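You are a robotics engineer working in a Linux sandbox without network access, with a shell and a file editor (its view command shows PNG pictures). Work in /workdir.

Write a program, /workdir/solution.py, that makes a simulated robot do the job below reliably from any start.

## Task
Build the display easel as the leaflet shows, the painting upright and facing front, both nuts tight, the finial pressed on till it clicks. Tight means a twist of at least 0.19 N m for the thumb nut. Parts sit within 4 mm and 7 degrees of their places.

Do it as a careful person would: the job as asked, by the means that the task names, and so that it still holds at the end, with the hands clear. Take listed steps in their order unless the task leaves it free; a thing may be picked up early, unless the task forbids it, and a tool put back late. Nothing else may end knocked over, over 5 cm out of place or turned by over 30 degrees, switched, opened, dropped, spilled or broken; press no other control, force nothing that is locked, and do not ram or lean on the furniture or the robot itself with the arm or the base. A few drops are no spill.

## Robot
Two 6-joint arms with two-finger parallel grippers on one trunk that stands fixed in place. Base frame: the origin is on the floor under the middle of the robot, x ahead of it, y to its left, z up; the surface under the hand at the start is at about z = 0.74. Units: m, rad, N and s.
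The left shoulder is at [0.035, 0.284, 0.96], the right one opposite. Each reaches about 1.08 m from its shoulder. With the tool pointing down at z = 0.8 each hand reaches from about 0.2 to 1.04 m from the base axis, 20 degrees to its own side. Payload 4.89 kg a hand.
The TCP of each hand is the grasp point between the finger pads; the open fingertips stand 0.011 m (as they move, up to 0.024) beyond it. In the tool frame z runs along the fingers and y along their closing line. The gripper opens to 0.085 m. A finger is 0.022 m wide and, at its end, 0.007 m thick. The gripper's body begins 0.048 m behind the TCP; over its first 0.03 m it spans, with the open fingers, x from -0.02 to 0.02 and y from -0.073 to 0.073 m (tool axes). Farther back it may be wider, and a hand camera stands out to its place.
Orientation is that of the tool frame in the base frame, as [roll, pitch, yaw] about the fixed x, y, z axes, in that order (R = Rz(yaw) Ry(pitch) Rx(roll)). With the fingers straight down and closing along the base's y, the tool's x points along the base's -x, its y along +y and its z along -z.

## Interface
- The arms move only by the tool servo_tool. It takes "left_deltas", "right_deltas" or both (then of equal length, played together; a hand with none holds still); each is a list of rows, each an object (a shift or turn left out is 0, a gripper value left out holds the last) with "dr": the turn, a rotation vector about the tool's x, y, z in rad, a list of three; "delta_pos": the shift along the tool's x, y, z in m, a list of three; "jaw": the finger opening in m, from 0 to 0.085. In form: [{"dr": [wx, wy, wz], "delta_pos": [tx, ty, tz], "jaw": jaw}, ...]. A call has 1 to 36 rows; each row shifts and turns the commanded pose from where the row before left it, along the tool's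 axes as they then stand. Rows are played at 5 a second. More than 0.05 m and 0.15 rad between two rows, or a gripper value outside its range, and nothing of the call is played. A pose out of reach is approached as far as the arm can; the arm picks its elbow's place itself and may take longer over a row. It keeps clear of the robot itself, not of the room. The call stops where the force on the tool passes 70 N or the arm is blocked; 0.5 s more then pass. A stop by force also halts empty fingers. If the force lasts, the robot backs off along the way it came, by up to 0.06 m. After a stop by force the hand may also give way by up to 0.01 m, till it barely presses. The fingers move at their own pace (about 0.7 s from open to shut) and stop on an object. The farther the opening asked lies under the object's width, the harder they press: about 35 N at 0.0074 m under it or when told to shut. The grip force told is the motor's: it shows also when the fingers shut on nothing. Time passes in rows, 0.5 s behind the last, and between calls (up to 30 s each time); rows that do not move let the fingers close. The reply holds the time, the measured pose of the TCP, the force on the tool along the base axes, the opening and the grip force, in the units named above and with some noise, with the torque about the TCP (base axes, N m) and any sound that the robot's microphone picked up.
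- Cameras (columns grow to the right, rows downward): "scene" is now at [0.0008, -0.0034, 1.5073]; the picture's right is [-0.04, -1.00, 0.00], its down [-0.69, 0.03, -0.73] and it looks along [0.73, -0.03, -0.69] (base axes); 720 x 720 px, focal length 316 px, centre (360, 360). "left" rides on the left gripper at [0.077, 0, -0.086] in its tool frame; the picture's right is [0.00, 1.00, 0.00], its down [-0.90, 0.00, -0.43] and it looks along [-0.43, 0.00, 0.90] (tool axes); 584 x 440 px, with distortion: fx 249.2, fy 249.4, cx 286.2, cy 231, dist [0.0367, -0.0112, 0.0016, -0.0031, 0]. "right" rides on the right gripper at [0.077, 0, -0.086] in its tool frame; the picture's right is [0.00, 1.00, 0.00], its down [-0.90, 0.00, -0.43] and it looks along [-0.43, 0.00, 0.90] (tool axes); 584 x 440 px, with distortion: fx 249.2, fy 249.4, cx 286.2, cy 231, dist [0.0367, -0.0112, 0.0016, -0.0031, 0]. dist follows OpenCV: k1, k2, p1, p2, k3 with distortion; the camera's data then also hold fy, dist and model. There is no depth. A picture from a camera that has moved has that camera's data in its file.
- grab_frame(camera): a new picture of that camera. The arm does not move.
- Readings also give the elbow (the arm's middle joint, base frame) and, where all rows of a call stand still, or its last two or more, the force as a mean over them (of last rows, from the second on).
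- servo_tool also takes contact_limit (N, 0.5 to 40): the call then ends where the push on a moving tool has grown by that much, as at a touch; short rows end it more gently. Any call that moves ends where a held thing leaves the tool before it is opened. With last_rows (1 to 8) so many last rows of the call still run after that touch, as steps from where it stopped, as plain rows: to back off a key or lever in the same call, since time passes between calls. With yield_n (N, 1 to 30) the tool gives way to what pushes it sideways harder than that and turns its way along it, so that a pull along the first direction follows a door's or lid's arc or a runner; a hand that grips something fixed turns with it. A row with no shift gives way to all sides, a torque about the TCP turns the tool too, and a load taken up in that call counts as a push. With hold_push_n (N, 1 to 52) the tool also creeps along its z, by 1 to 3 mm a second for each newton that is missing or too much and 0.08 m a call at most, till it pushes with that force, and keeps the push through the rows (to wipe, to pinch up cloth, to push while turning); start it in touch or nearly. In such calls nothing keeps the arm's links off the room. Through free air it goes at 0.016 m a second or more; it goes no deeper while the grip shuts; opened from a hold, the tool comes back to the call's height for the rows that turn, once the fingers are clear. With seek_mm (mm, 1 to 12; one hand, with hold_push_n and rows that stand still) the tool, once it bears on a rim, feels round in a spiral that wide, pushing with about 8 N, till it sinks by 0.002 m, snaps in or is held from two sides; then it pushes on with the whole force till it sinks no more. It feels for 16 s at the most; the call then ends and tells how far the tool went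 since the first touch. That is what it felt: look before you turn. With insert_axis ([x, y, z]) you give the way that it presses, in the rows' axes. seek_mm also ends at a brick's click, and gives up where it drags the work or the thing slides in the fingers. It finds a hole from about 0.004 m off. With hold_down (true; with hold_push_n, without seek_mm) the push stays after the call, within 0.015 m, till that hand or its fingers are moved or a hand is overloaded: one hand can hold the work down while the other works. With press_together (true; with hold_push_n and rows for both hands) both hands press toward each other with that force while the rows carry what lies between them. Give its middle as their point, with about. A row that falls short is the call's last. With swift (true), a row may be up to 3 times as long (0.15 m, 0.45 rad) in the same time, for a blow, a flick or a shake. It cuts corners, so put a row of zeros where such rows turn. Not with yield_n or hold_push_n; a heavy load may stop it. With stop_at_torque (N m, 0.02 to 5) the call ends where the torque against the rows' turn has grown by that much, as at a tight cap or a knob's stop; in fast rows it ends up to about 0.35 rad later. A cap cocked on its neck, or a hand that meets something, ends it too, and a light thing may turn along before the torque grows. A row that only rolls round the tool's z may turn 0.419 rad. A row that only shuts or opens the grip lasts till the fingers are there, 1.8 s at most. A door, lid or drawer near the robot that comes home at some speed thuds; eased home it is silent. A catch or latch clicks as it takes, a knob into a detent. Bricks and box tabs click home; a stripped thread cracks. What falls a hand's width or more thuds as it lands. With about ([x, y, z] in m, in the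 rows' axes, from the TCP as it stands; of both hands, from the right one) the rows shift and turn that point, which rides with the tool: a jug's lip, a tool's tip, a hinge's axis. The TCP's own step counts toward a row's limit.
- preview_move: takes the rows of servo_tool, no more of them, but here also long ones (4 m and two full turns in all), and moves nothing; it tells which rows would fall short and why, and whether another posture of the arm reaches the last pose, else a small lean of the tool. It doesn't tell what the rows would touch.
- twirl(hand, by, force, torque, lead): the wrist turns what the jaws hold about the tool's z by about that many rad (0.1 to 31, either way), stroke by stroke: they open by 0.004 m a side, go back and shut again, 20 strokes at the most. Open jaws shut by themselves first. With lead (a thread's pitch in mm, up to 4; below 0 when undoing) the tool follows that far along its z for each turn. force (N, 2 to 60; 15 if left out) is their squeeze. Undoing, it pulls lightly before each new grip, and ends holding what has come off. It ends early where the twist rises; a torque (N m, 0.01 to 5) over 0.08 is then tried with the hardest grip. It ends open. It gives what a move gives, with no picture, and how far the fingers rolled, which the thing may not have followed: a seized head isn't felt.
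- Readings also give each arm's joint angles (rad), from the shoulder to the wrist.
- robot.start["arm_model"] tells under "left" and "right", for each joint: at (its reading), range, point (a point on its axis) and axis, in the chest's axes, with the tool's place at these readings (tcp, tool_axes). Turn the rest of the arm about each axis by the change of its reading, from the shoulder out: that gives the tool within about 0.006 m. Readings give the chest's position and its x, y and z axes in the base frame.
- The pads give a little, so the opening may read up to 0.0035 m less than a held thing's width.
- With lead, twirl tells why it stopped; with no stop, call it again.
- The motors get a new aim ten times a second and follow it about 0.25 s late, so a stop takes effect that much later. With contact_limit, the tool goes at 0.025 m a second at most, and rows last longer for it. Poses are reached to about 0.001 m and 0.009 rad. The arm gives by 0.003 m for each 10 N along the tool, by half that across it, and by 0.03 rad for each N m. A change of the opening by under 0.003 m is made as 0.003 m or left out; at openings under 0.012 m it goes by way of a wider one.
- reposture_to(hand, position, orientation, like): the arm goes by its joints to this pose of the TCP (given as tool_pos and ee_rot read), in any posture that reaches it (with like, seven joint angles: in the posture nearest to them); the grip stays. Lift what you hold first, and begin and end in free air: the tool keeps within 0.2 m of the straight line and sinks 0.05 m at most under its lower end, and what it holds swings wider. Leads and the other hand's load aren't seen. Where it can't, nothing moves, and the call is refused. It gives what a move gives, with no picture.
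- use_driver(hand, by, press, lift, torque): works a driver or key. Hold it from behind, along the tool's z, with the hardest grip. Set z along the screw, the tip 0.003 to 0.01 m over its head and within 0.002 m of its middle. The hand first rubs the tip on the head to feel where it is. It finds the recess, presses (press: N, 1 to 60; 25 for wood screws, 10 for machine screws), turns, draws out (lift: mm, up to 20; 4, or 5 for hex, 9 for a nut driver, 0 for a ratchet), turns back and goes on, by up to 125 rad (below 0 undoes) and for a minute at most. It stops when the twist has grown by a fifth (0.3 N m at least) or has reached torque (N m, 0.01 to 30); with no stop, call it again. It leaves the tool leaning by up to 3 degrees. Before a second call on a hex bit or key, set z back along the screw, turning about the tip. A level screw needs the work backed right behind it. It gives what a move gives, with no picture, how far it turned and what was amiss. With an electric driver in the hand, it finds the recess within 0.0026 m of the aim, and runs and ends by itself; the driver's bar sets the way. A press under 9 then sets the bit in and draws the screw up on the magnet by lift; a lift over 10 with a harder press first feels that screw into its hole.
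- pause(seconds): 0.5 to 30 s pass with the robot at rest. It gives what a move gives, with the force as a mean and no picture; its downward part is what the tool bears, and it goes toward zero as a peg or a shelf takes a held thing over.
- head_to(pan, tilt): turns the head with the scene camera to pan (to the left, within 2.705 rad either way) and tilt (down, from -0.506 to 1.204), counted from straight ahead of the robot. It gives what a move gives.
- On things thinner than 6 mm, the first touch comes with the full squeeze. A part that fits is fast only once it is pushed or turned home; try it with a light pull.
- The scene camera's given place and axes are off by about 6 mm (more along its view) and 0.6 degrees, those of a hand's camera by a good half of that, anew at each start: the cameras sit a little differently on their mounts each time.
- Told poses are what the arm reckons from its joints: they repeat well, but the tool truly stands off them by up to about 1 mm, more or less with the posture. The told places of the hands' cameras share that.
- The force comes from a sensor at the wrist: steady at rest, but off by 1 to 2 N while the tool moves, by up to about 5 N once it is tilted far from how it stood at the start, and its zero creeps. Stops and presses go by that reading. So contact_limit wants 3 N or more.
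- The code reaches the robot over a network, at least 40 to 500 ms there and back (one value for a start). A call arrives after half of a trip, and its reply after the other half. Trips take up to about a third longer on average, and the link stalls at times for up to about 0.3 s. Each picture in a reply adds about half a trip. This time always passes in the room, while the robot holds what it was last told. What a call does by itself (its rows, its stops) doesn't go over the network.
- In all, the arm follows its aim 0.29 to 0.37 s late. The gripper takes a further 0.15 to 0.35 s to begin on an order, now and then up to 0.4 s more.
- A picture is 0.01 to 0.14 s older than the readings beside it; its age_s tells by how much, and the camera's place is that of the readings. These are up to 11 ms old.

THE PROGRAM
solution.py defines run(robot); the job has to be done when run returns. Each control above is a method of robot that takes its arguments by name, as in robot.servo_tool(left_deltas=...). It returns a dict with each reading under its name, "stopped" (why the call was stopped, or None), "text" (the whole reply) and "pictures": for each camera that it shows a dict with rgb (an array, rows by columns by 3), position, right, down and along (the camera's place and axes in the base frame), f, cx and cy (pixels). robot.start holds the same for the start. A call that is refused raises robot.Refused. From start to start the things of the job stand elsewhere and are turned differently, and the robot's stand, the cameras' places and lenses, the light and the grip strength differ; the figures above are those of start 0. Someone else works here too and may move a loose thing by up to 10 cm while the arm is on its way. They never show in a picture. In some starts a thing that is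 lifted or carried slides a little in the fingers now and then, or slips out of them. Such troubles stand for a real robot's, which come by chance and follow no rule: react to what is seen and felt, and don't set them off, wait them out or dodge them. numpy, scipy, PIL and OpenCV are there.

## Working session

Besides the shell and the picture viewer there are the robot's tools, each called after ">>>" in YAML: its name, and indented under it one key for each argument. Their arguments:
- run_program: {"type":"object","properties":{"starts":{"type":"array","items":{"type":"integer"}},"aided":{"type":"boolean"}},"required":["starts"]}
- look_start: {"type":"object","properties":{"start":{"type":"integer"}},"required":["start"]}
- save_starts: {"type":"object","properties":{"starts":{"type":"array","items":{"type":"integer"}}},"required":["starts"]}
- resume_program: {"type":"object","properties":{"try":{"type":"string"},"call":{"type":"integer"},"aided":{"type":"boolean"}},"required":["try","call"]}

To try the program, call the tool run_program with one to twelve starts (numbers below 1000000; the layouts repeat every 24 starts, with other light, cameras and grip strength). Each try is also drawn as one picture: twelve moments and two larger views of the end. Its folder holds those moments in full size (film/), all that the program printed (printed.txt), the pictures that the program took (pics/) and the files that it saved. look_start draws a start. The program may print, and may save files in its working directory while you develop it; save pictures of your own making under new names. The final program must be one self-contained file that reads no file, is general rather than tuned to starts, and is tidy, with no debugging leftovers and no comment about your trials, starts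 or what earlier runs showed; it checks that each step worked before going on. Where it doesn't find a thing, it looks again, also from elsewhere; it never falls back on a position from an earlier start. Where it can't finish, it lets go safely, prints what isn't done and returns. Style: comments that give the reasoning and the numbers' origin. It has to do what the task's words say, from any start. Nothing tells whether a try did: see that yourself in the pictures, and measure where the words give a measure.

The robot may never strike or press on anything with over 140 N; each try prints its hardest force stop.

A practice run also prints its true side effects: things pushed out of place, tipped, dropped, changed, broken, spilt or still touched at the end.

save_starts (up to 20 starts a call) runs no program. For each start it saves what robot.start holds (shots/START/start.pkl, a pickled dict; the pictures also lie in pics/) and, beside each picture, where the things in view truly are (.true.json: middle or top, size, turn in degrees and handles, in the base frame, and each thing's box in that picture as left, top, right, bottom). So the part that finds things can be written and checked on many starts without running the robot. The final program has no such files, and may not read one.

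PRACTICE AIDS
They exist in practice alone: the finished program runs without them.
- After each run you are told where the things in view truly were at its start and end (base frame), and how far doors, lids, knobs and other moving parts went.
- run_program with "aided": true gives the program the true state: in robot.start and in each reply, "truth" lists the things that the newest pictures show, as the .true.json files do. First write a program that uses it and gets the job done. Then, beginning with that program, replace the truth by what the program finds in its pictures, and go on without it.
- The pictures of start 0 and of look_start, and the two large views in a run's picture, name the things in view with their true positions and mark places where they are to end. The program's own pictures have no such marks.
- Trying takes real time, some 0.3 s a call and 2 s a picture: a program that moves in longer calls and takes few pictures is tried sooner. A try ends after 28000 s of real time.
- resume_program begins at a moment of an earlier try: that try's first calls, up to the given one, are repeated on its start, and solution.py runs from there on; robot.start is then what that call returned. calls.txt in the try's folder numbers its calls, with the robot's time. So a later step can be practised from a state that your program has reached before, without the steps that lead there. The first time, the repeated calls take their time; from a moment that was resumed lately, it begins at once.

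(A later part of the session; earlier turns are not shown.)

```bash
cd /workdir; cat src/e_find.py src/f_motion.py
```

```text
# ------------------------------------------------------------------------------------------------
# Finding: pictures are laid onto the table's plane and searched for the parts' footprints
# ------------------------------------------------------------------------------------------------

CELL = 3.0
GRID_X, GRID_Y = np.meshgrid(np.arange(480, 1330, CELL), np.arange(-800, 801, CELL), indexing='ij')

# The ways a thing can lie, the one it is laid out in first. Stands raise the pegs and the painting.
FLAT = [np.eye(4)]
POST_RESTS = [rx(-90), rx(-90) @ rz(90)]
RESTS = {'upright': POST_RESTS, 'mast': POST_RESTS, 'finial': [np.eye(4), rx(105), rx(180)],
         'ledge': [np.eye(4), rx(90), rx(180)], 'clamp': [np.eye(4), rx(90), rx(180), rx(-90)],
         'peg': [shift(z=3), rx(-3.3)], 'painting': [shift(z=6), np.eye(4)]}
COLOURS = {'peg': 'red', 'finial': 'red', 'painting': 'pale', 'leaflet edge': 'pale'}     # from above
STAND_OF = {'peg': 'rest', 'painting': 'holder'}
POST_KINDS, ROUND_KINDS = ('upright', 'mast'), ('nut', 'finial')


def resting(kind, rest, x, y, yaw):
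    """The pose of a thing that lies with its middle over (x, y)."""
    shape = SHAPES[kind]
    turned = rz(yaw) @ frame(rest[:3, :3]) @ shift(*-shape.middle)
    return shift(x, y, TABLE + rest[2, 3] - shape.boxes.moved(turned).corners()[..., 2].min()) @ turned


class TableMap:
    """What several pictures show of the table, as seen from straight above."""

    def __init__(self, views, tall=()):
        self.views, self.layers = views, {}
        self.tall = sum((part.boxes for part in tall), Boxes())
        self.colours = [self._colours(view) for view in views]
        tabletop = [np.where(weight > 0, 1 - colours[..., 0], 0) for colours, weight in self._lay(TABLE)]
        self.bare = np.max(tabletop, 0) > 0.8       # some picture shows the bare table there
        wide = cv2.erode(self.bare.astype(np.uint8), np.ones((9, 9), np.uint8))
        self.on_table = cv2.fillConvexPoly(np.zeros_like(wide), cv2.convexHull(cv2.findNonZero(wide)), 1) > 0

    def _colours(self, view):
        """Warm, red and pale, each from 0 to 1, against the table's own colour in this picture."""
        red, green, blue = np.moveaxis(np.log(view.rgb + 10), -1, 0)
        warmth, light = red - blue, np.minimum(red, blue)
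        pixels = view.project(np.stack([GRID_X, GRID_Y, np.full_like(GRID_X, TABLE)], -1)[40:190:4, 80:-80:4])
        column, row = pixels[view.covers(pixels)].astype(int).T
        table_warmth = np.percentile(warmth[row, column], 25)
        table = warmth[row, column] < table_warmth + 0.1
        table_light = np.percentile(light[row, column][table], 80)
        return np.clip(np.stack([(warmth - table_warmth - 0.15) / 0.25, (red - green - 0.65) / 0.3,
                                 (light - table_light - 0.15) / 0.3], -1), 0, 1).astype(np.float32)

    def _lay(self, height):
        points = np.stack([GRID_X, GRID_Y, np.full_like(GRID_X, height)], -1)
        for view, colours in zip(self.views, self.colours):
            pixels = view.project(points)
            seen = view.covers(pixels)
            seen[seen] = ~(view.robot_boxes + self.tall).hide(view.eye, points[seen], grow=3)
            yield view.sample(pixels, colours), seen * (norm(points - view.eye, axis=2) / 300) ** -3

    def layer(self, colour, height):
        """One colour at one height; nearer pictures count for more."""
        height = 8 * round(height / 8)
        if height not in self.layers:
            colours, weights = map(np.array, zip(*self._lay(height)))
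            self.layers[height] = (colours * weights[..., None]).sum(0) / (weights.sum(0)[..., None] + 1e-6)
        warm, red, pale = np.moveaxis(self.layers[height].astype(np.float32), -1, 0)
        return {'warm': warm * (1 - red), 'red': red, 'pale': pale}[colour]

    def matches(self, kind, rest, known):
        """Poses at which the colour fills the footprint but not a band round it, best first."""
        model = Part(kind, resting(kind, rest, 0, 0, 0))
        corners = model.boxes.corners()
        height = corners[..., 2].max() if kind == 'painting' else model.middle[2] + 3
        taken = covered([part for part in known if part.kind != STAND_OF.get(kind)], margin=4)
        # Squaring damps the side faces, which only some of the pictures show.
        layer = np.where(taken, 0, self.layer(COLOURS.get(kind, 'warm'), height) ** 2)
        radius = int(norm(corners[..., :2], axis=-1).max() / CELL) + 4
        template = footprint_template(model, radius)
        spins = kind in ROUND_KINDS and abs(rest[2, 2]) > 0.9
        yaws = np.arange(0, 1 if spins else 360, 5 if radius > 25 else 10)
        scores = np.array([cv2.filter2D(layer, -1, cv2.warpAffine(
            template, cv2.getRotationMatrix2D((radius, radius), float(yaw), 1), template.shape)) for yaw in yaws])
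        scores[:, taken | ~self.on_table] = 0
        while True:
            turn, row, column = np.unravel_index(scores.argmax(), scores.shape)
            x, y, score = GRID_X[row, column], GRID_Y[row, column], scores[turn, row, column]
            if score < 0.2:
                return
            yield score, resting(kind, rest, x, y, yaws[turn])
            alike = np.abs((yaws - yaws[turn] + 180) % 360 - 180) < 50
            scores[alike[:, None, None] & (np.hypot(GRID_X - x, GRID_Y - y) < 15 + radius * CELL / 2)] = 0

    def best_views(self, part, known):
        return sorted(self.views, key=lambda view: -len(view.edges_of(part, known)[0])
                      / norm(view.eye - part.middle))[:3]

    def find(self, kind, known, tumbled=False):
        """The most likely thing of a kind besides the known ones, or None."""
        best, best_merit = None, 0
        for rest in RESTS.get(kind, FLAT)[:None if tumbled else 1]:
            for score, pose in itertools.islice(self.matches(kind, rest, known), 12):
                if score + 1.6 < best_merit:
                    break
                part = Part(kind, pose)
                merit = score + 2 * Fit(self.best_views(part, known), [part], [lying(part)], known).agreement(part)
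                if merit > best_merit:
                    best, best_merit = part, merit
        return best

    def find_leaflet(self, known):
        """The leaflet leans back from the long bright strip that its lower edge makes."""
        for _, pose in self.matches('leaflet edge', np.eye(4), known):
            if pose[0, 1] > 0.7:        # it faces the robot
                return Part('leaflet', pose @ shift(y=-15))
        return None


def footprint_template(model, radius):
    """Weights over the grid's cells: the footprint, less a band round it. Blur makes things look
    about 2 mm larger on each side."""
    count = int(CELL) * (2 * radius + 1)
    places = np.moveaxis(np.mgrid[:count, :count], 0, -1) - (count - 1) / 2
    heights = model.boxes.corners()[..., 2]
    outside = np.ones((count, count), np.uint8)
    for z, solid in itertools.product(np.linspace(heights.min(), heights.max(), 7)[1:-1], model.shape.solids):
        outside[solid.contains(apply(inv(model.pose), np.insert(places, 2, z, -1)))] = 0
    distance = cv2.distanceTransform(outside, cv2.DIST_L2, 3)
    inner, band = distance <= 2, (distance > 3) & (distance < 9)
    template = (inner / inner.sum() - band / band.sum()) * CELL ** 2
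    return cv2.resize(template.astype(np.float32), (2 * radius + 1,) * 2, interpolation=cv2.INTER_AREA)


def covered(parts, margin=0):
    """The cells of the grid that lie under some parts."""
    mask = np.zeros(GRID_X.shape, np.uint8)
    for part in parts:
        for corners in Boxes(part.boxes.poses, part.boxes.halves + margin).corners():
            cells = (corners[:, 1::-1] - (GRID_Y[0, 0], GRID_X[0, 0])) / CELL
            cv2.fillConvexPoly(mask, cv2.convexHull(np.rint(cells).astype(np.int32)), 1)
    return mask > 0


# ------------------------------------------------------------------------------------------------
# Moving
# ------------------------------------------------------------------------------------------------

TABLE_BOX = Block((560, 1500), 900, (600, TABLE)).box
CAMERA_IN_TOOL = shift(77, 0, -86) @ ry(-25.5) @ rz(90)
ROW_SHIFT, ROW_TURN, ROWS_PER_CALL = 48, 8.3, 36       # just inside servo_tool's limits


class Arm:
    def __init__(self, side):
        self.side, self.sign = side, 1 if side == 'left' else -1
        self.home = shift(560, self.sign * 400, 1020) @ pointing()
        self.pose = self.opening = self.force = self.torque = None
        self.part = self.grasp = None       # what it holds, and how
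        self.source = None                  # the pose from which it took that part
        self.in_hand = None                 # that part's pose in the tool's frame

    def at_home(self):
        return norm(difference(self.pose, self.home)) < 20

    def boxes(self):
        joints = solve_joints(self.side, self.pose)
        hand = (finger_boxes(self.opening) + HAND_BODY).moved(self.pose)
        return hand if joints is None else hand + link_boxes(self.side, joints)

    def clearance(self, pose, opening, obstacles):
        """Room round the arm at a pose. The body and the links are modelled more roughly than the
        fingers, so they are given more."""
        joints = solve_joints(self.side, pose)
        if joint_margin(joints) < 0:
            return -np.inf
        return min(finger_boxes(opening).moved(pose).gap(obstacles), HAND_BODY.moved(pose).gap(obstacles) - 1,
                   link_boxes(self.side, joints).gap(obstacles) - 10)

    def path(self, start, end, straight=False):
        """Rows' poses from one pose to another, along a line or with the joints moving evenly."""
        first, last = solve_joints(self.side, start), solve_joints(self.side, end)
        if np.allclose(start, end):
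            return []
        if not straight and (first is None or last is None):
            return None
        pace = 0.75 if self.part else 1     # loads are carried more slowly
        count = 2
        while True:
            poses = [start @ twist(difference(start, end) * f) if straight
                     else arm_frames(self.side, first + (last - first) * f)[-1] for f in eased(count)]
            steps = np.array([difference(a, b) for a, b in zip([start, *poses], poses)])
            excess = max(norm(steps[:, :3], axis=1).max() / ROW_SHIFT, norm(steps[:, 3:], axis=1).max() / ROW_TURN)
            if excess <= pace:
                return poses
            count = int(count * excess / pace) + 1

    def tool_for(self, pose):
        """Where the TCP has to be for the held part to be at a pose."""
        return pose @ inv(self.in_hand)


def boxes_of(parts):
    return sum((part.boxes for part in parts), Boxes())


def eased(count):
    """Fractions of a move that starts and ends softly."""
    return (1 - np.cos(np.linspace(0, np.pi, count + 1)[1:])) / 2


class Route:
    """Plans a free move of one arm. Each way of doing so gives the rows' poses, or None."""

    CLEARINGS = [(0, 0), (0, 50), (60, 50), (0, 120), (120, 120), (0, 220), (200, 220)]     # back and up

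    def __init__(self, arm, goal, opening, obstacles):
        self.arm, self.goal, self.opening, self.obstacles = arm, goal, max(opening, arm.opening), obstacles
        self.ends = [(pose[:3, 3], max(self.room(pose), -20)) for pose in (arm.pose, goal)]

    def room(self, pose):
        arm = self.arm
        load = arm.part.shape.boxes.moved(pose @ arm.in_hand).gap(self.obstacles) if arm.part else np.inf
        return min(load, arm.clearance(pose, self.opening, self.obstacles))

    def fits(self, poses):
        """The ends may lie close to things; away from them, 15 mm of room are asked for."""
        return poses is not None and all(
            self.room(pose) >= min(15, *(free - 1 + 0.1 * norm(pose[:3, 3] - end) for end, free in self.ends))
            for pose in poses)

    def plain(self):
        """Where the direct way is blocked, the hand first draws clear, comes in last, or goes by its home."""
        arm, goal = self.arm, self.goal

        def clearings(end):
            poses = (shift(-back, 0, up) @ end for back, up in self.CLEARINGS)
            return [pose for pose in poses if self.fits(arm.path(end, pose, straight=True))]

        pairs = sorted(itertools.product(clearings(arm.pose), clearings(goal)),
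                       key=lambda pair: norm(pair[0] - arm.pose) + norm(pair[1] - goal))
        for by_home, (first, last) in itertools.product((False, True), pairs):
            legs = [arm.path(*leg) for leg in itertools.pairwise([first, *[arm.home][:by_home], last])]
            if all(map(self.fits, legs)):
                return [*arm.path(arm.pose, first, straight=True), *itertools.chain(*legs),
                        *arm.path(last, goal, straight=True), goal]
        return None

    def winding(self):
        """Grows two trees of short random steps, one from each end, until they can be joined."""
        arm, random = self.arm, np.random.default_rng(0)
        trees = [[arm.pose]], [[self.goal]]
        for turn in range(600):
            tree, facing = trees[turn % 2], trees[1 - turn % 2]
            stops = tree[random.integers(len(tree))]
            swing = twist(np.r_[0, 0, 0, random.normal(0, (8, 8, 20))])
            pose = arm.home if random.random() < 0.15 else shift(*random.normal((-20, 0, 25), 50)) @ stops[-1] @ swing
            if self.fits(arm.path(stops[-1], pose)):
                tree.append([*stops, pose])
                nearest = min(facing, key=lambda others: norm(difference(pose, others[-1])))
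                if self.fits(arm.path(pose, nearest[-1])):
                    stops = (tree[-1] + nearest[::-1])[::-1 if turn % 2 else 1]
                    return [*itertools.chain(*(arm.path(*leg) for leg in itertools.pairwise(stops))), self.goal]
        return None


class Rig:
    """The robot, and what is known to stand round it."""

    def __init__(self, robot):
        self.robot = robot
        self.left, self.right = self.arms = Arm('left'), Arm('right')
        self.mounts = {camera: np.eye(4) for camera in ('left', 'right', 'scene')}
        self.things, self.sounds = [], ''
        self.read(robot.start)

    def other(self, arm):
        return self.right if arm is self.left else self.left

    def read(self, reply):
        for arm in self.arms:
            axes = Rotation.from_euler('xyz', reply[f'{arm.side}_ee_rot']).as_matrix()
            arm.pose = frame(axes, 1000 * np.array(reply[f'{arm.side}_tool_pos']))
            arm.opening = 1000 * reply[f'{arm.side}_grip_width']
            arm.force = np.array(reply[f'{arm.side}_wrist_force'])
            arm.torque = np.array(reply[f'{arm.side}_ft_torque'])
            if arm.part:
                arm.part.pose = arm.pose @ arm.in_hand
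        self.sounds += str(reply.get('heard') or '')
        return reply

    def steady_force(self, arm):
        return np.array(self.read(self.robot.pause(seconds=0.6))[f'{arm.side}_mean force'])

    def view(self, camera, picture=None):
        picture = picture or self.robot.grab_frame(camera=camera)['pictures'][camera]
        return View(camera, picture, self.mounts[camera], self.left.boxes() + self.right.boxes())

    def obstacles(self, without=()):
        return TABLE_BOX + boxes_of(thing for thing in self.things if thing not in without)

    def play(self, arm, poses, opening=None, **options):
        """Runs the TCP through some poses, one a row. Tells whether it got through unstopped.

        The rows start from the measured pose, so that each move also makes up for the last one's
        shortfall."""
        steps = [difference(a, b) for a, b in zip([arm.pose, *poses], poses)]
        rows = [{'delta_pos': (step[:3] / 1000).tolist(), 'dr': np.radians(step[3:]).tolist()} for step in steps]
        if rows and opening is not None:
            rows[0]['jaw'] = float(np.clip(opening, 0, FULL_OPEN)) / 1000
        for first in range(0, len(rows), ROWS_PER_CALL):
            reply = self.read(self.robot.servo_tool(
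                **{f'{arm.side}_deltas': rows[first:first + ROWS_PER_CALL]}, **options))
            self.check_hold(arm, reply)
            if reply['stopped']:
                return False
        return True

    def check_hold(self, arm, reply):
        if arm.part and ('left the tool' in (reply['stopped'] or '') or arm.opening < 2):
            part, arm.part = arm.part, None
            raise Astray(part)

    def slide(self, arm, goal, speed=100, **options):
        """Moves in a straight line at about some mm a second."""
        step = difference(arm.pose, goal)
        count = int(max(norm(step[:3]) / (speed / 5), norm(step[3:]) / min(ROW_TURN, speed / 15))) + 1
        return self.play(arm, [arm.pose @ twist(step * (k + 1) / count) for k in range(count)], **options)

    def settle(self, arm, goal):
        """Comes to a pose closely: the joints' friction leaves up to a millimetre each time."""
        self.slide(arm, goal, speed=50)
        point = apply(arm.in_hand, (0, 0, 0)) if arm.part else np.zeros(3)
        for _ in range(3):
            if norm(apply(arm.pose, point) - apply(goal, point)) < 0.3:
                break
            self.slide(arm, goal, speed=50)

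    def set_jaws(self, arm, opening):
        self.read(self.robot.servo_tool(**{f'{arm.side}_deltas': [{'jaw': min(opening, FULL_OPEN) / 1000}]}))

    def route(self, arm, goal, opening=0):
        return Route(arm, goal, opening, self.obstacles([arm.part]) + self.other(arm).boxes())

    def travel(self, arm, goal, opening=None):
        poses = self.route(arm, goal, opening or 0).plain()
        if not poses:
            if not self.other(arm).part:
                self.park(self.other(arm))
            route = self.route(arm, goal, opening or 0)
            poses = route.plain() or route.winding()
        if not poses:
            raise Trouble(f'no free way for the {arm.side} arm')
        if not self.play(arm, poses, opening):
            raise Trouble(f'the {arm.side} arm was stopped on its way')

    def park(self, *arms):
        """Takes some arms home; one that is hemmed in by the other goes second."""
        for plan, arm in itertools.product((Route.plain, Route.plain, Route.winding), arms):
            if not arm.at_home():
                self.play(arm, plan(self.route(arm, arm.home)) or [])

    def aim(self, arm, point, azimuth, elevation, distance=200):
        """Points an empty hand's camera at a point, as nearly as it can from the given direction
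        (azimuth 0 looks away from the robot, 90 to its left). Returns the view, or None."""
        others = self.obstacles() + self.other(arm).boxes()
        changes = sorted(itertools.product(range(-40, 41, 10), range(-10, 41, 10), (0, 30, 60, 120)),
                         key=lambda change: abs(change[0]) + abs(change[1]) + change[2] / 3)
        for turn, rise, back in changes:
            # The point is put 5 degrees off the camera's axis, on the side away from the fingers.
            eye = point - (distance + back) * (rz(azimuth + turn) @ ry(elevation + rise))[:3, 0]
            pose = shift(*eye) @ pointing(azimuth + turn, 69.5 - elevation - rise) @ shift(*-CAMERA_IN_TOOL[:3, 3])
            if (joint_margin(solve_joints(arm.side, pose)) > 3 and arm.clearance(pose, FULL_OPEN, others) > 15
                    and not self.other(arm).boxes().hide(eye, np.array([point]), 5)):
                poses = self.route(arm, pose, FULL_OPEN).plain()
                if poses and self.play(arm, poses, FULL_OPEN):
                    return self.view(arm.side)
        return None
```

```bash
cd /workdir; cat src/g_grasp.py src/h_table.py
```

```text
# ------------------------------------------------------------------------------------------------
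# Choosing grasps
# ------------------------------------------------------------------------------------------------

@dataclass
class Hold:
    """A place on a part at which the jaws can close."""
    point: tuple                # midway between the pads, in the part's frame
    width: float
    reach: float                # how far the pads' lowest corner goes below the point
    across: float = 90          # direction of closing, as a heading in the part's frame
    tilt: float = 0             # the best tilt of the tool when picking up
    tilts: range = range(-60, 61, 5)
    slack: float = 7            # room on each side when open
    cost: float = 0

    @property
    def opening(self):
        return self.width + 2 * self.slack


# The pads stay 1.5 mm above the table. Ledge, painting and rail are held 43 mm from the middle,
# so that the hand passes between the mast and an upright.
POST_HOLDS = [Hold((0, 0, z), 20, 5.5, 0, -12, range(-42, 61, 6), slack, abs(z - 148) / 30 + 7 / slack)
              for z in (148, 170, 120) for slack in (7, 3.5)]
POST_HOLDS += [Hold((0, 0, z), 14, 8.5, 90, -12, range(-42, 61, 6), cost=3) for z in (148, 170)]    # on its edge
HOLDS = {
    # One finger's corner dips into the middle socket, the other finger takes the back face.
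    'base': [Hold((0, 53.7, BASE_TOP), 42.7, 9, tilt=35, tilts=(-65, -50, -35, 35, 50, 65), slack=3.4)],
    'upright': POST_HOLDS,
    'mast': POST_HOLDS,
    'peg': [Hold((0, -46, 0), 16, 6.4, 0, tilt=30)],
    'ledge': [Hold((x, -39.7, 18), 6.5, 5, slack=4) for x in (43, -43)]
             + [Hold((x, -25.2, 10), 35.5, 7, cost=3) for x in (43, -43)],
    'clamp': [Hold((0, -26, 16), 52, 9, 0, tilt=10), Hold((0, -4, 16), 42, 9, 0, tilt=30, cost=1),
              Hold((0, -10, 16), 52, 9, cost=3)],
    'rail': [Hold((x, 0, 6), 30, 4.5) for x in (43, -43)],
    'nut': [Hold((0, 0, 8.5), 25.5, 6, across, tilts=range(-30, 31, 15)) for across in range(0, 180, 45)],
    'finial': [Hold((0, 0, 18), 25, 8, across, tilts=range(-60, 61, 10)) for across in range(0, 180, 45)],
    'painting': [Hold((x, 0, 91), 16, 10, tilts=range(-20, 21, 10), slack=8) for x in (43, -43)],
}
RETREAT = 40        # how far the hand draws back along its fingers once it has let go
HALF_TURN = [np.eye(4), rz(180)]
ANY_TURN = [rz(angle) for angle in range(0, 180, 30)]
ALIKE = {'upright': HALF_TURN, 'mast': HALF_TURN, 'rail': HALF_TURN, 'nut': ANY_TURN, 'finial': ANY_TURN}


@dataclass
class Grasp:
    arm: Arm
    hold: Hold
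    alike: np.ndarray           # the turn of the part into itself under which the hold is meant
    in_hand: np.ndarray
    lean: float                 # a far painting is tipped toward the robot before the jaws shut
    cost: float

    def approach(self, pose):
        """The tool's pose when the fingers first stand round the part."""
        leaning = shift(z=92) @ rx(1.45 * self.lean) @ shift(z=-92)     # about the painting's top
        return pose @ leaning @ self.alike @ inv(self.in_hand)

    def tool(self, pose):
        """The tool's pose when the jaws shut."""
        leaning = shift(y=-10) @ rx(self.lean) @ shift(y=10)            # about its lower edge
        return pose @ leaning @ self.alike @ inv(self.in_hand)

    def picking(self, pose):
        return [standoff(self.approach(pose)), self.approach(pose), self.tool(pose)]


def tool_on(hold, pose, flip, tilt):
    """The tool's pose for a hold, such that the pads' overlap is centred on the hold's point."""
    closing = (pose @ rz(hold.across))[:3, 0]
    if abs(closing[2]) > 0.5:
        return None
    sine, cosine = abs(np.sin(np.radians(tilt))), np.cos(np.radians(tilt))
    # Level with the point, a line crosses the pad: from its low side to its end or its other side.
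    width = min(2 * PAD_HALF, hold.reach / max(sine, 1e-6))
    depth = (hold.reach - width * sine / 2) / cosine
    axes = pointing(heading(closing) - 90 + flip, tilt)
    return shift(*apply(pose, hold.point)) @ axes @ shift(
        -np.sign(tilt) * (PAD_HALF - width / 2), 0, depth - fingertip(hold.width))


def standoff(tool, distance=35):
    """The pose from which a grasp is approached: back along the fingers, and up."""
    return shift(z=0.6 * distance) @ tool @ shift(z=-distance)


def strain(arm, *tools):
    """A cost for poses near the arm's limits or with the wrist wound up; infinite beyond them."""
    cost = 0
    for tool in tools:
        joints = solve_joints(arm.side, tool)
        if joint_margin(joints) < 2:
            return np.inf
        cost += max(0, 15 - joint_margin(joints)) / 10 + (joints[5] / 130) ** 2
    return cost / len(tools)


def grasps_at(arms, kind, pose):
    """All grasps within reach on a part at a pose, whatever may be in their way."""
    for arm, alike, hold, flip in itertools.product(arms, ALIKE.get(kind, FLAT), HOLDS[kind], (0, 180)):
        for tilt, lean in itertools.product(hold.tilts, (0, 8, 15, 22) if kind == 'painting' else (0,)):
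            tool = tool_on(hold, pose @ alike, flip, tilt)
            if tool is not None:
                grasp = Grasp(arm, hold, alike, inv(tool) @ pose @ alike, lean,
                              hold.cost + abs(tilt - hold.tilt) / 12 + lean / 10 + 3 * arms.index(arm))
                grasp.cost += strain(arm, *grasp.picking(pose))
                if np.isfinite(grasp.cost):
                    yield grasp


def has_room(grasp, kind, tools, obstacles):
    """Whether the open hand is clear of some obstacles at some poses, and of the part it takes."""
    if kind != 'base':      # whose grasp reaches into a socket
        hand = finger_boxes(grasp.hold.opening) + HAND_BODY
        if SHAPES[kind].boxes.moved(grasp.in_hand).gap(hand) < 0.5:
            return False
    return all(grasp.arm.clearance(tool, grasp.hold.opening, obstacles) > 1 for tool in tools)


def best_grasp(grasps, kind, pose, around, goals, around_goals):
    """The cheapest of some grasps that can take a part at a pose and bring it to each of some others."""
    def total(grasp):
        tools = [goal @ inv(grasp.in_hand) for goal in goals]
        tools.append(tools[0] @ shift(z=-RETREAT))
        return grasp.cost + strain(grasp.arm, *tools), tools

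    for (cost, tools), grasp in sorted(((total(grasp), grasp) for grasp in grasps), key=lambda item: item[0][0]):
        if not np.isfinite(cost):
            break
        if has_room(grasp, kind, grasp.picking(pose), around) and has_room(grasp, kind, tools, around_goals):
            return grasp
    return None


# ------------------------------------------------------------------------------------------------
# Work on the table: finding things, picking them up, and making room
# ------------------------------------------------------------------------------------------------

WOODEN = ['base', 'ledge', 'rail', 'upright', 'upright', 'mast']
SMALL = ['clamp', 'painting', 'peg', 'peg', 'finial', 'nut', 'nut']
SURE = 0.42     # the agreement is 0.5 to 0.8 for a thing rightly placed, and mostly under 0.35 if not

# Where the hands look at the table from: x, y to the hand's own side, z, yaw toward that side,
# tilt. The first three cover what is in reach, with turns that show how each camera is mounted.
LOOKOUTS = [(800, 360, 1040, 0, -8), (840, 180, 1000, -80, 0), (830, 290, 980, 40, 5),
            (880, 330, 1000, 0, 20), (700, 480, 1000, 60, 0), (680, 200, 1000, -30, -5)]


class Bench:
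    """The loose parts on the table."""

    def __init__(self, rig):
        self.rig = rig
        self.loose = []
        self.free = None        # grid cells on which something may be set down

    def look_round(self, arms, lookouts):
        for arm in arms:
            for x, y, z, yaw, tilt in lookouts:
                for rise in (0, 70):
                    pose = shift(x - rise, arm.sign * (y + rise), z + rise) @ pointing(arm.sign * yaw, tilt)
                    if arm.clearance(pose, FULL_OPEN, self.rig.obstacles()) > 20:
                        self.rig.travel(arm, pose, FULL_OPEN)
                        yield self.rig.view(arm.side)
                        break
            self.rig.park(arm)

    def survey(self):
        rig = self.rig
        views = [rig.view(camera, picture) for camera, picture in rig.robot.start['pictures'].items()]
        views += self.look_round(rig.arms, LOOKOUTS[:3])
        self.calibrate(views)
        missing = self.identify(views, WOODEN + SMALL)
        if missing:
            views += [*self.look_round(rig.arms, LOOKOUTS[3:]), rig.view('scene')]
            missing = self.identify(views, missing, tumbled=True)
        if missing:
            raise Trouble('not found: ' + ', '.join(missing))
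        self.add_stands(views)
        bare = TableMap(views).bare | covered(self.loose, margin=15)
        self.free = cv2.morphologyEx(bare.astype(np.uint8), cv2.MORPH_CLOSE, np.ones((7, 7), np.uint8)) > 0

    def calibrate(self, views):
        """The cameras sit some mm off their told places. Seen from several sides, the long wooden
        parts tell by how much."""
        table, parts = TableMap(views), []
        for kind in WOODEN:
            parts += filter(None, [table.find(kind, parts)])
        groups = {camera: [view for view in views if view.camera == camera] for camera in self.rig.mounts}
        before = {camera: group[0].pose for camera, group in groups.items()}
        mounts = [Freedom(group, np.array((2.5, 2.5, 4, 0.3, 0.3, 0.3)) * (2 if camera == 'scene' else 1))
                  for camera, group in groups.items()]
        Fit(views, parts, mounts + [lying(part, 2) for part in parts])
        for camera, group in groups.items():
            self.rig.mounts[camera] = inv(before[camera]) @ group[0].pose

    def identify(self, views, kinds, tumbled=False):
        """Adds the things of some kinds that the views show; returns the kinds that they don't."""
        things, missing = self.rig.things, []
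        table = TableMap(views, [thing for thing in things if thing.middle[2] > TABLE + 40])
        for kind in kinds:
            if kind == 'clamp' and not any(thing.kind == 'leaflet' for thing in things):
                things += filter(None, [table.find_leaflet(things)])    # whose drawings could mislead
            part = table.find(kind, things, tumbled)
            if part and Fit(table.best_views(part, things), [part], [lying(part, 1)], things).agreement(part) > SURE:
                things.append(part)
                self.loose.append(part)
            else:
                missing.append(kind)
        return missing

    def add_stands(self, views):
        """The painting's holder and the pegs' rest lie under them, and have to stay where they are."""
        painting, = self.of_kind('painting')
        if painting.pose[0, 1] < 0:
            painting.pose = painting.pose @ rz(180)
        guesses = {'holder': [painting.pose],
                   'rest': [peg.pose @ shift(x, -22) for peg in self.of_kind('peg') for x in (-24, 24)]}
        for kind, poses in guesses.items():
            stands = [Part(kind, shift(*pose[:2, 3], TABLE) @ rz(heading(pose[:, 0]))) for pose in poses]
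            self.rig.things.append(max(stands, key=lambda stand: Fit(
                views, [stand], [lying(stand, 1)], self.rig.things).agreement(stand)))

    def of_kind(self, kind):
        return [part for part in self.loose if part.kind == kind]

    def search(self, part):
        """Looks for a part that is not where it was, from more and more places."""
        rig = self.rig
        arms = rig.arms if part.middle[1] > 0 else rig.arms[::-1]
        rig.things.remove(part)
        self.loose.remove(part)
        views = []
        for lookouts, arm in itertools.product((LOOKOUTS[:3], LOOKOUTS[3:]), arms):
            views += self.look_round([arm], lookouts)
            if not self.identify(views + [rig.view('scene')], [part.kind], tumbled=True):
                return self.loose[-1]
        raise Trouble(f'the {part.kind} is nowhere to be seen')

    def still_there(self, part, view, reach):
        """Measures a part afresh in a close view; it may have moved by about the reach. The hand's
        shadow weakens the edges: weak ones move nothing, and the colour has to bear them out."""
        trial = Part(part.kind, part.pose)
        others = [thing for thing in self.rig.things if thing is not part]
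        agreement = Fit([view], [trial], [lying(trial, reach)], others).agreement(trial)
        if agreement < 0.15 or norm(trial.middle - part.middle) > 3 * reach:
            return False
        if agreement > SURE:
            part.pose = trial.pose
        return part.kind == 'painting' or view.filled(trial) > 0.9

    def right_way_round(self, post, view):
        """Seen from afar, a post looks much alike end for end."""
        others = [thing for thing in self.rig.things if thing is not post]
        trials = [Part(post.kind, post.pose @ shift(*post.shape.middle) @ rx(turn) @ shift(*-post.shape.middle))
                  for turn in (0, 180)]
        as_known, reversed_ = (Fit([view], [trial], [lying(trial, 3)], others).agreement(trial) for trial in trials)
        return as_known > reversed_ - 0.15

    def pick(self, part, grasp):
        """Closes in on a part by stages, with a look at each: it may be moved at the last moment."""
        rig, arm, hold = self.rig, grasp.arm, grasp.hold
        rig.travel(arm, standoff(grasp.approach(part.pose)), hold.opening + 1.3 * grasp.lean)
        view = rig.view(arm.side)
        seen = self.still_there(part, view, 3) and (part.kind not in POST_KINDS or self.right_way_round(part, view))
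        if seen:
            rig.slide(arm, standoff(grasp.approach(part.pose), 14))
            seen = self.still_there(part, rig.view(arm.side), 1.5)
        approach, tool = grasp.picking(part.pose)[1:]
        if seen:
            rig.slide(arm, standoff(approach, 13))
            rig.slide(arm, approach, 20, contact_limit=12)
            seen = norm(difference(arm.pose, approach)[:3]) < 3 and self.still_there(part, rig.view(arm.side), 1.5)
        if not seen:
            rig.slide(arm, standoff(approach))
            raise Astray(part)
        if grasp.lean:
            rig.set_jaws(arm, hold.opening + 4)
            rig.slide(arm, tool, 25, contact_limit=10)
        rig.set_jaws(arm, 0)
        if not -6 < arm.opening - hold.width < 3:
            rig.set_jaws(arm, hold.opening)
            rig.slide(arm, standoff(arm.pose))
            raise Astray(part)
        arm.part, arm.grasp, arm.in_hand, arm.source = part, grasp, grasp.in_hand, tool @ grasp.in_hand
        rig.slide(arm, shift(*25 * (tool @ grasp.in_hand)[:3, 2] if grasp.lean else (0, 0, 20)) @ arm.pose, 50)

    def let_go(self, arm):
        arm.part = None
        self.rig.set_jaws(arm, arm.grasp.hold.opening)

    def set_down(self, arm, pose):
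        rig, part, tool = self.rig, arm.part, arm.tool_for(pose)
        rig.travel(arm, shift(z=20) @ tool)
        rig.slide(arm, shift(z=-2) @ tool, 15, contact_limit=10 if part.kind == 'base' else 5)
        self.let_go(arm)
        part.pose = pose
        rig.slide(arm, arm.pose @ shift(z=-RETREAT))

    def spots(self, part, reserved=Boxes(), room=28, best_turn=0):
        """Free poses on the table for a part: near at hand and facing the robot first."""
        others = boxes_of(thing for thing in self.rig.things if thing is not part) + reserved
        turns = [0] if part.kind in ROUND_KINDS else range(-180, 180, 30)
        places = itertools.product(range(640, 900, 25), range(-550, 551, 25), turns)
        for x, y, turn in sorted(places, key=lambda place: (abs(place[0] - 720) + abs(place[1] - part.middle[1])) / 2
                                 + abs(abs(place[2]) - best_turn)):
            placed = Part(part.kind, resting(part.kind, RESTS.get(part.kind, FLAT)[part.kind in STAND_OF], x, y, turn - 90))
            if placed.boxes.gap(others) > room and self.free[covered([placed], margin=12)].all():
                yield placed.pose

    def shift_to(self, part, poses):
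        """Moves a part to the first of some poses to which a hand can bring it, if there is one."""
        arms = self.rig.arms if part.middle[1] > 0 else self.rig.arms[::-1]
        around = self.rig.obstacles([part])
        grasps = [grasp for grasp in grasps_at(arms, part.kind, part.pose)
                  if has_room(grasp, part.kind, grasp.picking(part.pose), around)]
        for pose in poses if grasps else ():
            grasp = best_grasp(grasps, part.kind, part.pose, around, [pose, shift(z=40) @ pose], around)
            if grasp:
                self.pick(part, grasp)
                self.set_down(grasp.arm, pose)
                return True
        return False

    def put_away(self, arm, reserved):
        """Lays what an arm holds back on the table."""
        around = self.rig.obstacles([arm.part])
        near = [arm.source] if norm(arm.source[:3, 3] - arm.part.pose[:3, 3]) < 40 else []
        for pose in itertools.chain(near, self.spots(arm.part, reserved)):
            for alike in ALIKE.get(arm.part.kind, FLAT):
                tool = arm.tool_for(pose @ alike)
                if min(arm.clearance(tool @ shift(z=-back), arm.grasp.hold.opening, around) for back in (0, RETREAT)) > 0:
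                    return self.set_down(arm, pose @ alike)
        raise Trouble(f'no place to put the {arm.part.kind} down')
```

```bash
cd /workdir; cat src/i_build.py src/j_insert.py src/k_run.py
```

```text
# ------------------------------------------------------------------------------------------------
# Building
# ------------------------------------------------------------------------------------------------

@dataclass
class Step:
    name: str
    kind: str
    side: str           # the hand that does it best
    seat: np.ndarray    # the part's place, in the base's frame
    depth: float        # how far it goes from where it first meets the easel
    looks: tuple        # azimuth and elevation of the other hand's views, for that hand on the right

    def before_seat(self, distance):
        """Pegs go in from the front, all else from above."""
        return self.seat @ (shift(y=-distance) if self.kind == 'peg' else shift(z=distance))


def on_post(x, z):
    return shift(x, POST_Y, SOCKET_FLOOR + z)


PEG_TOP = PEG_HOLE + 5.2
CLAMP_Z = PEG_TOP + 101
RAIL_TOP = SHOULDER + 12
SOCKET_LOOKS, TOP_LOOKS = ((70, 30), (120, 35)), ((30, 15), (110, 15))
STEPS = [
    # From left to right, so that no post hides the next socket from the right hand's camera.
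    Step('left upright', 'upright', 'left', on_post(-POST_X, 0), BASE_TOP - SOCKET_FLOOR, SOCKET_LOOKS),
    Step('mast', 'mast', 'left', on_post(0, 0), BASE_TOP - SOCKET_FLOOR, SOCKET_LOOKS),
    Step('right upright', 'upright', 'left', on_post(POST_X, 0), BASE_TOP - SOCKET_FLOOR, SOCKET_LOOKS),
    Step('right peg', 'peg', 'right', on_post(POST_X, PEG_HOLE) @ shift(y=-7), 17.5, ((65, 20),)),
    Step('left peg', 'peg', 'right', on_post(-POST_X, PEG_HOLE) @ shift(y=-7), 17.5, ((65, 20),)),
    Step('ledge', 'ledge', 'right', on_post(0, PEG_TOP), PIN_TIP - PEG_TOP, TOP_LOOKS),
    Step('painting', 'painting', 'right', on_post(0, PEG_TOP + 9) @ shift(y=-27.6) @ rx(-7), 14,
         ((20, 15), (60, 20))),
    Step('clamp', 'clamp', 'right', on_post(0, CLAMP_Z), PIN_TIP - CLAMP_Z, ((60, 15), (120, 15))),
    Step('rail', 'rail', 'right', on_post(0, SHOULDER), PIN_TIP - SHOULDER, TOP_LOOKS),
    Step('left nut', 'nut', 'left', on_post(-POST_X, RAIL_TOP), STUD_TIP - RAIL_TOP, TOP_LOOKS),
    Step('right nut', 'nut', 'left', on_post(POST_X, RAIL_TOP), STUD_TIP - RAIL_TOP, TOP_LOOKS),
    Step('finial', 'finial', 'left', on_post(0, MAST_TOP), PIN_TIP - MAST_TOP, TOP_LOOKS),
]
TIGHT = 0.25        # N m: the 0.19 asked for, and twice the sensor's noise
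ATTEMPTS = 5
SITE = np.array([720, 10])      # both hands reach down onto all three posts of a base that stands here


class Builder:
    def __init__(self, robot):
        self.rig = Rig(robot)
        self.bench = Bench(self.rig)
        self.base = self.site = None
        self.built = {}

    # -- Planning --------------------------------------------------------------------------------

    def choose_site(self):
        """Where the base shall stand, facing the robot, with the fewest parts in its way."""
        bench, base = self.bench, self.bench.of_kind('base')[0]
        fixed = [thing for thing in self.rig.things if thing not in bench.loose or thing.kind in STAND_OF]

        def cost(pose):
            placed = Part('base', pose)
            if placed.boxes.gap(boxes_of(fixed)) < 30 or not bench.free[covered([placed], margin=12)].all():
                return np.inf
            in_the_way = sum(placed.boxes.gap(part.boxes) < 18 for part in bench.loose if part is not base)
            # The nuts lie on the left, so it saves handing one over if that hand reaches both studs.
            far_stud = tool_on(HOLDS['nut'][0], pose @ on_post(POST_X + 10, STUD_TIP + 30) @ shift(y=10), 0, 0)
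            return in_the_way + min(2, strain(self.rig.left, far_stud)) + (((pose[:2, 3] - SITE) / 55) ** 2).sum()

        self.site = min((shift(*SITE + (x, y), TABLE) @ rz(-90) for x in range(-30, 61, 10)
                         for y in range(-80, 81, 10)), key=cost)

    def direct_grasp(self, step, part, pose, ignored=()):
        """A grasp that takes a part from a pose straight to its seat, on the easel as it will then be."""
        site = self.base.pose if self.base else self.site
        earlier = [Part('base', site)] + [Part(done.kind, site @ done.seat) for done in STEPS[:STEPS.index(step)]]
        around = boxes_of(earlier) + self.rig.obstacles(
            [part, *ignored, *self.built.values(), self.base, *self.bench.of_kind('base')])
        way = [site @ step.before_seat(distance) for distance in np.linspace(0, step.depth + 25, 7)]
        arms = sorted(self.rig.arms, key=lambda arm: arm.side != step.side)
        # The wrist can only screw a nut on that it holds along its own axis.
        grasps = (grasp for grasp in grasps_at(arms, part.kind, pose) if part.kind != 'nut' or grasp.in_hand[2, 2] < -0.99)
        return best_grasp(grasps, part.kind, pose, around, way, around)

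    def make_handy(self, part, step=None):
        """Moves a part to where it is out of the way and can be taken straight to its seat.
        Tells whether there was a way to."""
        step = step or next(step for step in STEPS if step.kind == part.kind and step.name not in self.built)
        spots = itertools.islice(self.bench.spots(part, Part('base', self.site).boxes), 300)
        return self.bench.shift_to(part, (pose for pose in spots if self.direct_grasp(step, part, pose)))

    def free_up(self, part, step=None):
        """Makes a part handy, or else one of the neighbours that keep the fingers from it."""
        gaps = {other: other.boxes.gap(part.boxes) for other in self.bench.loose
                if other is not part and other.kind not in ('base', 'painting')}
        neighbours = sorted((other for other in gaps if gaps[other] < 25), key=gaps.get)
        if not (self.make_handy(part, step) or any(map(self.make_handy, neighbours))):
            raise Trouble(f'no way to move the {part.kind}')

    def place_base(self):
        bench = self.bench
        base, = bench.of_kind('base')
        self.choose_site()
        for part in list(bench.loose):
            while part is not base and part.boxes.gap(Part('base', self.site).boxes) < 18:
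                self.free_up(part)
        off = difference(self.site, base.pose)
        if (norm(off[:2]) > 10 or abs(off[5]) > 4) and not bench.shift_to(base, [self.site]):
            # A half turn is more than one arm can give it, so it is set down on the way.
            if not (bench.shift_to(base, bench.spots(base, room=12, best_turn=90)) and bench.shift_to(base, [self.site])):
                raise Trouble('no way to turn the base')
        self.rig.park(*self.rig.arms)
        views = [self.rig.aim(arm, base.middle, -arm.sign * 60, 45, 260) for arm in self.rig.arms]
        self.rig.park(*self.rig.arms)
        if Fit(list(filter(None, views)), [base], [lying(base, 3)], self.rig.things).agreement(base) < SURE:
            raise Astray(base)
        bench.loose.remove(base)
        self.base = base

    def fetch_outliers(self):
        """Fetches what the easel would later put out of reach."""
        for part in list(self.bench.loose):
            steps = [step for step in STEPS if step.kind == part.kind]
            if not any(self.direct_grasp(step, part, part.pose, self.bench.loose) for step in steps):
                self.make_handy(part)

    # -- Measuring -------------------------------------------------------------------------------

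    def measure(self, views, arm=None, looseness=1.0):
        """Fits the easel, and the part that an arm holds, to some views."""
        parts = [self.base, *self.built.values()]
        freedoms = [Freedom(parts, np.array((2, 2, 0.2, 0.03, 0.03, 0.8)) * looseness, self.base.pose)]
        freedoms += [Freedom([view], (0.6, 0.6, 0.6, 0.1, 0.1, 0.1)) for view in views]
        if arm:
            # The pads centre a part and square it up; along them it can slide and turn.
            spread = (2, 0.5, 2, 0, 0, 0) if arm.part.kind in ROUND_KINDS else (3, 0.7, 3, 1, 3, 1)
            freedoms.append(Freedom([arm.part], np.array(spread) * looseness, arm.pose))
        for part in self.built.values():
            if part.kind in POST_KINDS:          # they rock in their sockets
                freedoms.append(Freedom([part], (0.2, 0.2, 0.2, 1, 1, 0.7), part.pose @ shift(z=12)))
            else:
                freedoms.append(Freedom([part], (1.2, 1.2, 1, 1.5, 1, 1), part.pose @ shift(*part.shape.middle)))
        fit = Fit(views, parts + [arm.part] * bool(arm) if arm else parts, freedoms, self.rig.things)
        if arm:
            arm.in_hand = inv(arm.pose) @ arm.part.pose
        return fit

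    def target(self, step, distance=0):
        """The pose some way before a step's seat, on the easel as it stands. Posts lean, so what
        goes onto one is placed by that post, but is kept square with the base."""
        pose = self.base.pose @ step.before_seat(distance)
        if step not in STEPS[:3]:
            post = next(post for post in STEPS[:3] if post.seat[0, 3] == step.seat[0, 3])
            pose[:2, 3] = (self.built[post.name].pose @ inv(post.seat) @ step.before_seat(distance))[:2, 3]
        return pose

    def across(self, height):
        """A level frame midway between the uprights, its x running from one to the other."""
        left, right = (apply(self.built[f'{side} upright'].pose, (0, 0, height)) for side in ('left', 'right'))
        return shift(*(left + right)[:2] / 2, TABLE + SOCKET_FLOOR + height) @ rz(heading(right - left))

    def close_in(self, arm, goal):
        """Brings the held part to a pose that depends on the easel, checked by both cameras."""
        rig = self.rig
        for _ in range(4):
            rig.settle(arm, arm.tool_for(goal()))
            self.measure([rig.view('left'), rig.view('right')], arm, 0.3)
            off = difference(goal(), arm.part.pose)
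            if norm(off[:3]) < 0.7 and norm(off[3:]) < 0.7:
                break

    def line_up(self, step, arm):
        """Brings the held part to just short of where it meets the easel."""
        rig, eye = self.rig, self.rig.other(arm)
        rig.travel(arm, arm.tool_for(self.target(step, step.depth + 22)))
        point = self.target(step, step.depth + 8)[:3, 3]
        views = [rig.view(arm.side)]
        views += filter(None, (rig.aim(eye, point, -eye.sign * azimuth, elevation) for azimuth, elevation in step.looks))
        if len(views) < 2 or self.measure(views, arm).agreement(arm.part) < 0.3:
            raise Trouble(f'could not make out how the {step.name} is held')
        self.close_in(arm, lambda: self.target(step, step.depth + 5))

    # -- Putting in. Each way of doing so tells whether the part got home. -------------------------

    def push(self, arm, goal, force, speed=12):
        """Moves the held part toward a pose until it meets something; returns how far short it stays."""
        way = unit(goal[:3, 3] - arm.part.pose[:3, 3])
        self.rig.slide(arm, arm.tool_for(goal), speed, contact_limit=force)
        return (goal[:3, 3] - arm.part.pose[:3, 3]) @ way

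    def feel_in(self, arm, mouth, depth):
        """Tries the held part at a close-fitting hole: as measured, then a little to each side."""
        held = arm.in_hand
        for aside in [np.eye(4)] + [shift(*rz(angle)[:3, 0] * 0.9) for angle in (0, 180, 60, 240, 120, 300)]:
            arm.in_hand = held @ aside
            self.rig.settle(arm, arm.tool_for(mouth @ shift(z=2.5)))
            if self.push(arm, mouth @ shift(z=-depth - 2), 4) < 4:
                return True
        arm.in_hand = held
        return False

    def put_in(self, step, arm):
        return self.push(arm, self.target(step, -2), 6, 12 if step.depth < 50 else 25) < 4.5

    def put_in_peg(self, step, arm):
        """A peg that misses its hole pushes the whole easel along, which takes about 3 N."""
        free = self.rig.steady_force(arm)
        self.push(arm, self.target(step, step.depth - 6), 8)
        if (free - self.rig.steady_force(arm)) @ self.base.pose[:3, 1] > 1.8:
            return False
        return self.put_in(step, arm)

    def put_in_ledge(self, step, arm):
        """The pegs' weight tips the uprights forward. So once the ledge is on the mast, it is drawn
        forward, with the mast, until its back has passed their shoulders."""
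        if self.push(arm, self.target(step, SHOULDER + 8 - PEG_TOP), 5) > 2:
            return False
        sideways = difference(self.across(SHOULDER), arm.part.pose)[0]
        forward = min(1.5, 4 + difference(self.base.pose @ on_post(0, SHOULDER), self.across(SHOULDER))[1])
        for turn in (0, 1, -1):
            way = self.across(SHOULDER) @ shift(sideways, -forward) @ rz(turn)
            self.rig.slide(arm, arm.tool_for(way @ shift(z=4)), 20)
            if self.push(arm, way @ shift(z=-10), 4) < 2:
                self.push(arm, self.base.pose @ on_post(0, SHOULDER - 25), 6)
                return self.push(arm, self.base.pose @ step.before_seat(-2), 6, 25) < 5
        return False

    def put_in_rail(self, step, arm):
        """The mast enters first and is then led to where both holes lie over their studs."""
        if self.push(arm, self.target(step, STUD_TIP + 3 - SHOULDER), 5) > 2:
            return False
        self.close_in(arm, lambda: self.across(STUD_TIP) @ shift(z=3))
        return (self.feel_in(arm, self.across(STUD_TIP), 6)
                and self.push(arm, self.across(STUD_TIP) @ shift(z=SHOULDER - STUD_TIP - 2), 5) < 4.5)

    def wind_back(self, step, arm):
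        """A nut is alike all round, so it can be offered with the wrist wound back for a long turn."""
        wrist = solve_joints(arm.side, arm.tool_for(self.target(step, step.depth)))[5]
        arm.in_hand = arm.in_hand @ rz(arm.sign * wrist - 155)

    def put_in_nut(self, step, arm):
        """The nut slips 4 mm onto the stud. One long turn then has to start the thread, since the
        jaws open between the strokes that follow. If it has, a light pull lifts the upright."""
        rig = self.rig
        rig.park(rig.other(arm))
        free = rig.steady_force(arm)
        if not self.feel_in(arm, self.target(step, step.depth), 4.5):
            return False
        rig.play(arm, [arm.tool_for(arm.part.pose @ rz(-angle)) for angle in range(8, 301, 8)], hold_push_n=3)
        turned = arm.pose
        rig.slide(arm, shift(z=2.5) @ turned, 10)
        caught = rig.steady_force(arm)[2] < free[2] - 0.8
        rig.slide(arm, turned, 10)
        if not caught:      # turned back all the same, so that lifting it cannot pull the upright out
            rig.play(arm, [arm.tool_for(arm.part.pose @ rz(angle)) for angle in range(8, 301, 8)])
        return caught

    def put_in_finial(self, step, arm):
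        """The posts have play in their sockets, so the finial also serves to draw them upright."""
        self.rig.sounds = ''
        if not self.feel_in(arm, self.target(step, step.depth), step.depth - 2.5):
            return False
        self.rig.settle(arm, arm.tool_for(self.base.pose @ step.before_seat(1) @ shift(y=0.5)))
        self.built['mast'].pose = self.base.pose @ on_post(0, 0)
        return True

    # -- Making fast -----------------------------------------------------------------------------

    def reach_down(self, arm, point):
        """Brings the TCP to a point with the fingers straight down, turned as they are."""
        self.rig.settle(arm, shift(*point) @ pointing(heading(arm.pose[:, 1]) - 90))

    def tighten(self, step, arm):
        """Runs a nut down, about five turns. The hand wanders, so it is centred every four strokes.
        The twist is then measured over a last 3 degrees."""
        rig = self.rig
        for _ in range(8):
            self.reach_down(arm, tool_on(HOLDS['nut'][0], self.target(step, 2.5), 0, 0)[:3, 3])
            if rig.read(rig.robot.twirl(hand=arm.side, by=10.4, force=15, torque=TIGHT, lead=1))['stopped']:
                rig.set_jaws(arm, 0)
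                holding, slack = arm.opening > 20, arm.torque[2]
                rig.slide(arm, arm.pose @ rz(3), 20)
                twisted = arm.torque[2] - slack
                rig.set_jaws(arm, HOLDS['nut'][0].opening)
                if not holding:
                    raise Astray(self.built[step.name])
                if twisted > TIGHT:
                    return
        raise Trouble(f'the {step.name} does not get tight')

    def snug_pegs(self):
        """Turning the nuts rocks the uprights, which works the pegs out by 2 or 3 mm. The shut
        fingers' upper edge pushes each one back, until the easel itself starts to give way."""
        rig, arm = self.rig, self.rig.right
        for step in STEPS[3:5]:
            head = apply(self.base.pose @ step.seat, (0, -PEG_HEAD, -4))       # a peg droops in its hole
            touch = shift(*head) @ pointing(heading(self.base.pose[:, 1]), 45) @ shift(-PAD_HALF, 0, -fingertip(0))
            way = self.base.pose[:3, 1]
            rig.travel(arm, shift(*-15 * way) @ touch, 0)
            rig.settle(arm, shift(*-8 * way) @ touch)
            free = rig.steady_force(arm)
            for distance in (0, 1.5, 3, 4.5):
                rig.slide(arm, shift(*distance * way) @ touch, 10, contact_limit=8)
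                if (free - rig.steady_force(arm)) @ way > 2:
                    break
            rig.slide(arm, shift(*-15 * way) @ touch, 30)
        rig.park(arm)

    def press_home(self, step, arm):
        """The finial would slide in the fingers before it clicks, so their tips press on its top."""
        rig = self.rig
        top = self.target(step, FINIAL_TOP + fingertip(0))[:3, 3]
        self.reach_down(arm, top + (0, 0, 12))
        rig.set_jaws(arm, 0)
        for force in (22, 30, 40):
            rig.slide(arm, shift(z=top[2] - 16 - arm.pose[2, 3]) @ arm.pose, 10, contact_limit=force)
            self.reach_down(arm, top + (0, 0, 5))
            if 'snap' in rig.sounds or 'click' in rig.sounds:
                return
        raise Trouble('the finial does not click')

    # -- One step --------------------------------------------------------------------------------

    def fetch(self, step):
        """Picks up a part for a step; returns the arm that holds it."""
        for _ in range(4):
            options = [(self.direct_grasp(step, part, part.pose), part) for part in self.bench.of_kind(step.kind)]
            grasp, part = min(options, key=lambda option: option[0].cost if option[0] else np.inf)
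            if grasp:
                self.bench.pick(part, grasp)
                return grasp.arm
            self.free_up(part, step)
        raise Trouble(f'no grasp for the {step.name}')

    def check(self, step, views):
        """Whether a part that was let go sits in its place; raises if it is not there at all."""
        rig, part = self.rig, self.built[step.name]
        for further in (False, True):
            if further:
                rig.park(*rig.arms)
                views = list(filter(None, (rig.aim(arm, part.middle, -arm.sign * 50, 25) for arm in rig.arms)))
            seen = self.measure(views, looseness=1 + further).agreement(part) > 0.25
            off = difference(self.target(step), part.pose)
            if seen and norm(off[:3]) < 3.5 and norm(off[3:]) < 6:
                return True
        if not seen:
            raise Astray(part)
        return False

    def release(self, step, arm):
        """Lets go of a part in its place and makes it fast; takes hold again if it does not sit right."""
        rig, part = self.rig, arm.part
        self.bench.let_go(arm)
        self.bench.loose.remove(part)
        self.built[step.name] = part
        if step.kind in ROUND_KINDS:
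            (self.tighten if step.kind == 'nut' else self.press_home)(step, arm)
            part.pose = self.target(step)
        rig.slide(arm, arm.pose @ shift(z=-RETREAT), 60)
        if self.check(step, [rig.view('left'), rig.view('right')]) or step.kind in ROUND_KINDS:
            return True
        tool = arm.tool_for(part.pose)
        rig.travel(arm, tool @ shift(z=-RETREAT), arm.grasp.hold.opening)
        rig.slide(arm, tool, 20, contact_limit=8)
        rig.set_jaws(arm, 0)
        arm.part = self.built.pop(step.name)
        self.bench.loose.append(part)
        return False

    def install(self, step):
        if step.name in self.built:
            raise Trouble(f'the {step.name} is on, but not fast')
        arm = self.fetch(step)
        for _ in range(3):
            if step.kind == 'nut':
                self.wind_back(step, arm)
            self.line_up(step, arm)
            if getattr(self, f'put_in_{step.kind}', self.put_in)(step, arm) and self.release(step, arm):
                return self.rig.park(*self.rig.arms)
            self.rig.slide(arm, arm.tool_for(self.target(step, step.depth + 22)), 30)
        raise Trouble(f'the {step.name} would not go in')

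    # -- The whole job ---------------------------------------------------------------------------

    def recover(self, trouble):
        """Frees the hands after a trouble, and looks for what has gone astray."""
        for arm in self.rig.arms:
            if arm.part:
                self.bench.put_away(arm, Part('base', self.site).boxes)
        self.rig.park(*self.rig.arms)
        if isinstance(trouble, Astray):
            if trouble.part in self.built.values():
                self.bench.loose.append(self.built.popitem()[1])
            self.bench.search(trouble.part)

    def attempt(self, action, *arguments):
        trouble = None
        for _ in range(ATTEMPTS):
            try:
                if trouble:
                    self.recover(trouble)
                return action(*arguments)
            except (Trouble, self.rig.robot.Refused) as latest:
                print(f'Trouble: {latest}')
                trouble = latest
        raise trouble

    def build(self):
        self.attempt(self.bench.survey)
        self.attempt(self.place_base)
        self.attempt(self.fetch_outliers)
        for step in STEPS:
            if step.kind == 'finial':
                self.attempt(self.snug_pegs)
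            self.attempt(self.install, step)

    def give_up(self):
        """Lays down what the hands hold, and takes them clear."""
        try:
            self.recover(None)
        except (Trouble, self.rig.robot.Refused) as trouble:
            print(f'Trouble: {trouble}')
        print('Not done: ' + ', '.join(step.name for step in STEPS if step.name not in self.built))


def run(robot):
    builder = Builder(robot)
    try:
        builder.build()
    except (Trouble, robot.Refused):
        builder.give_up()
```

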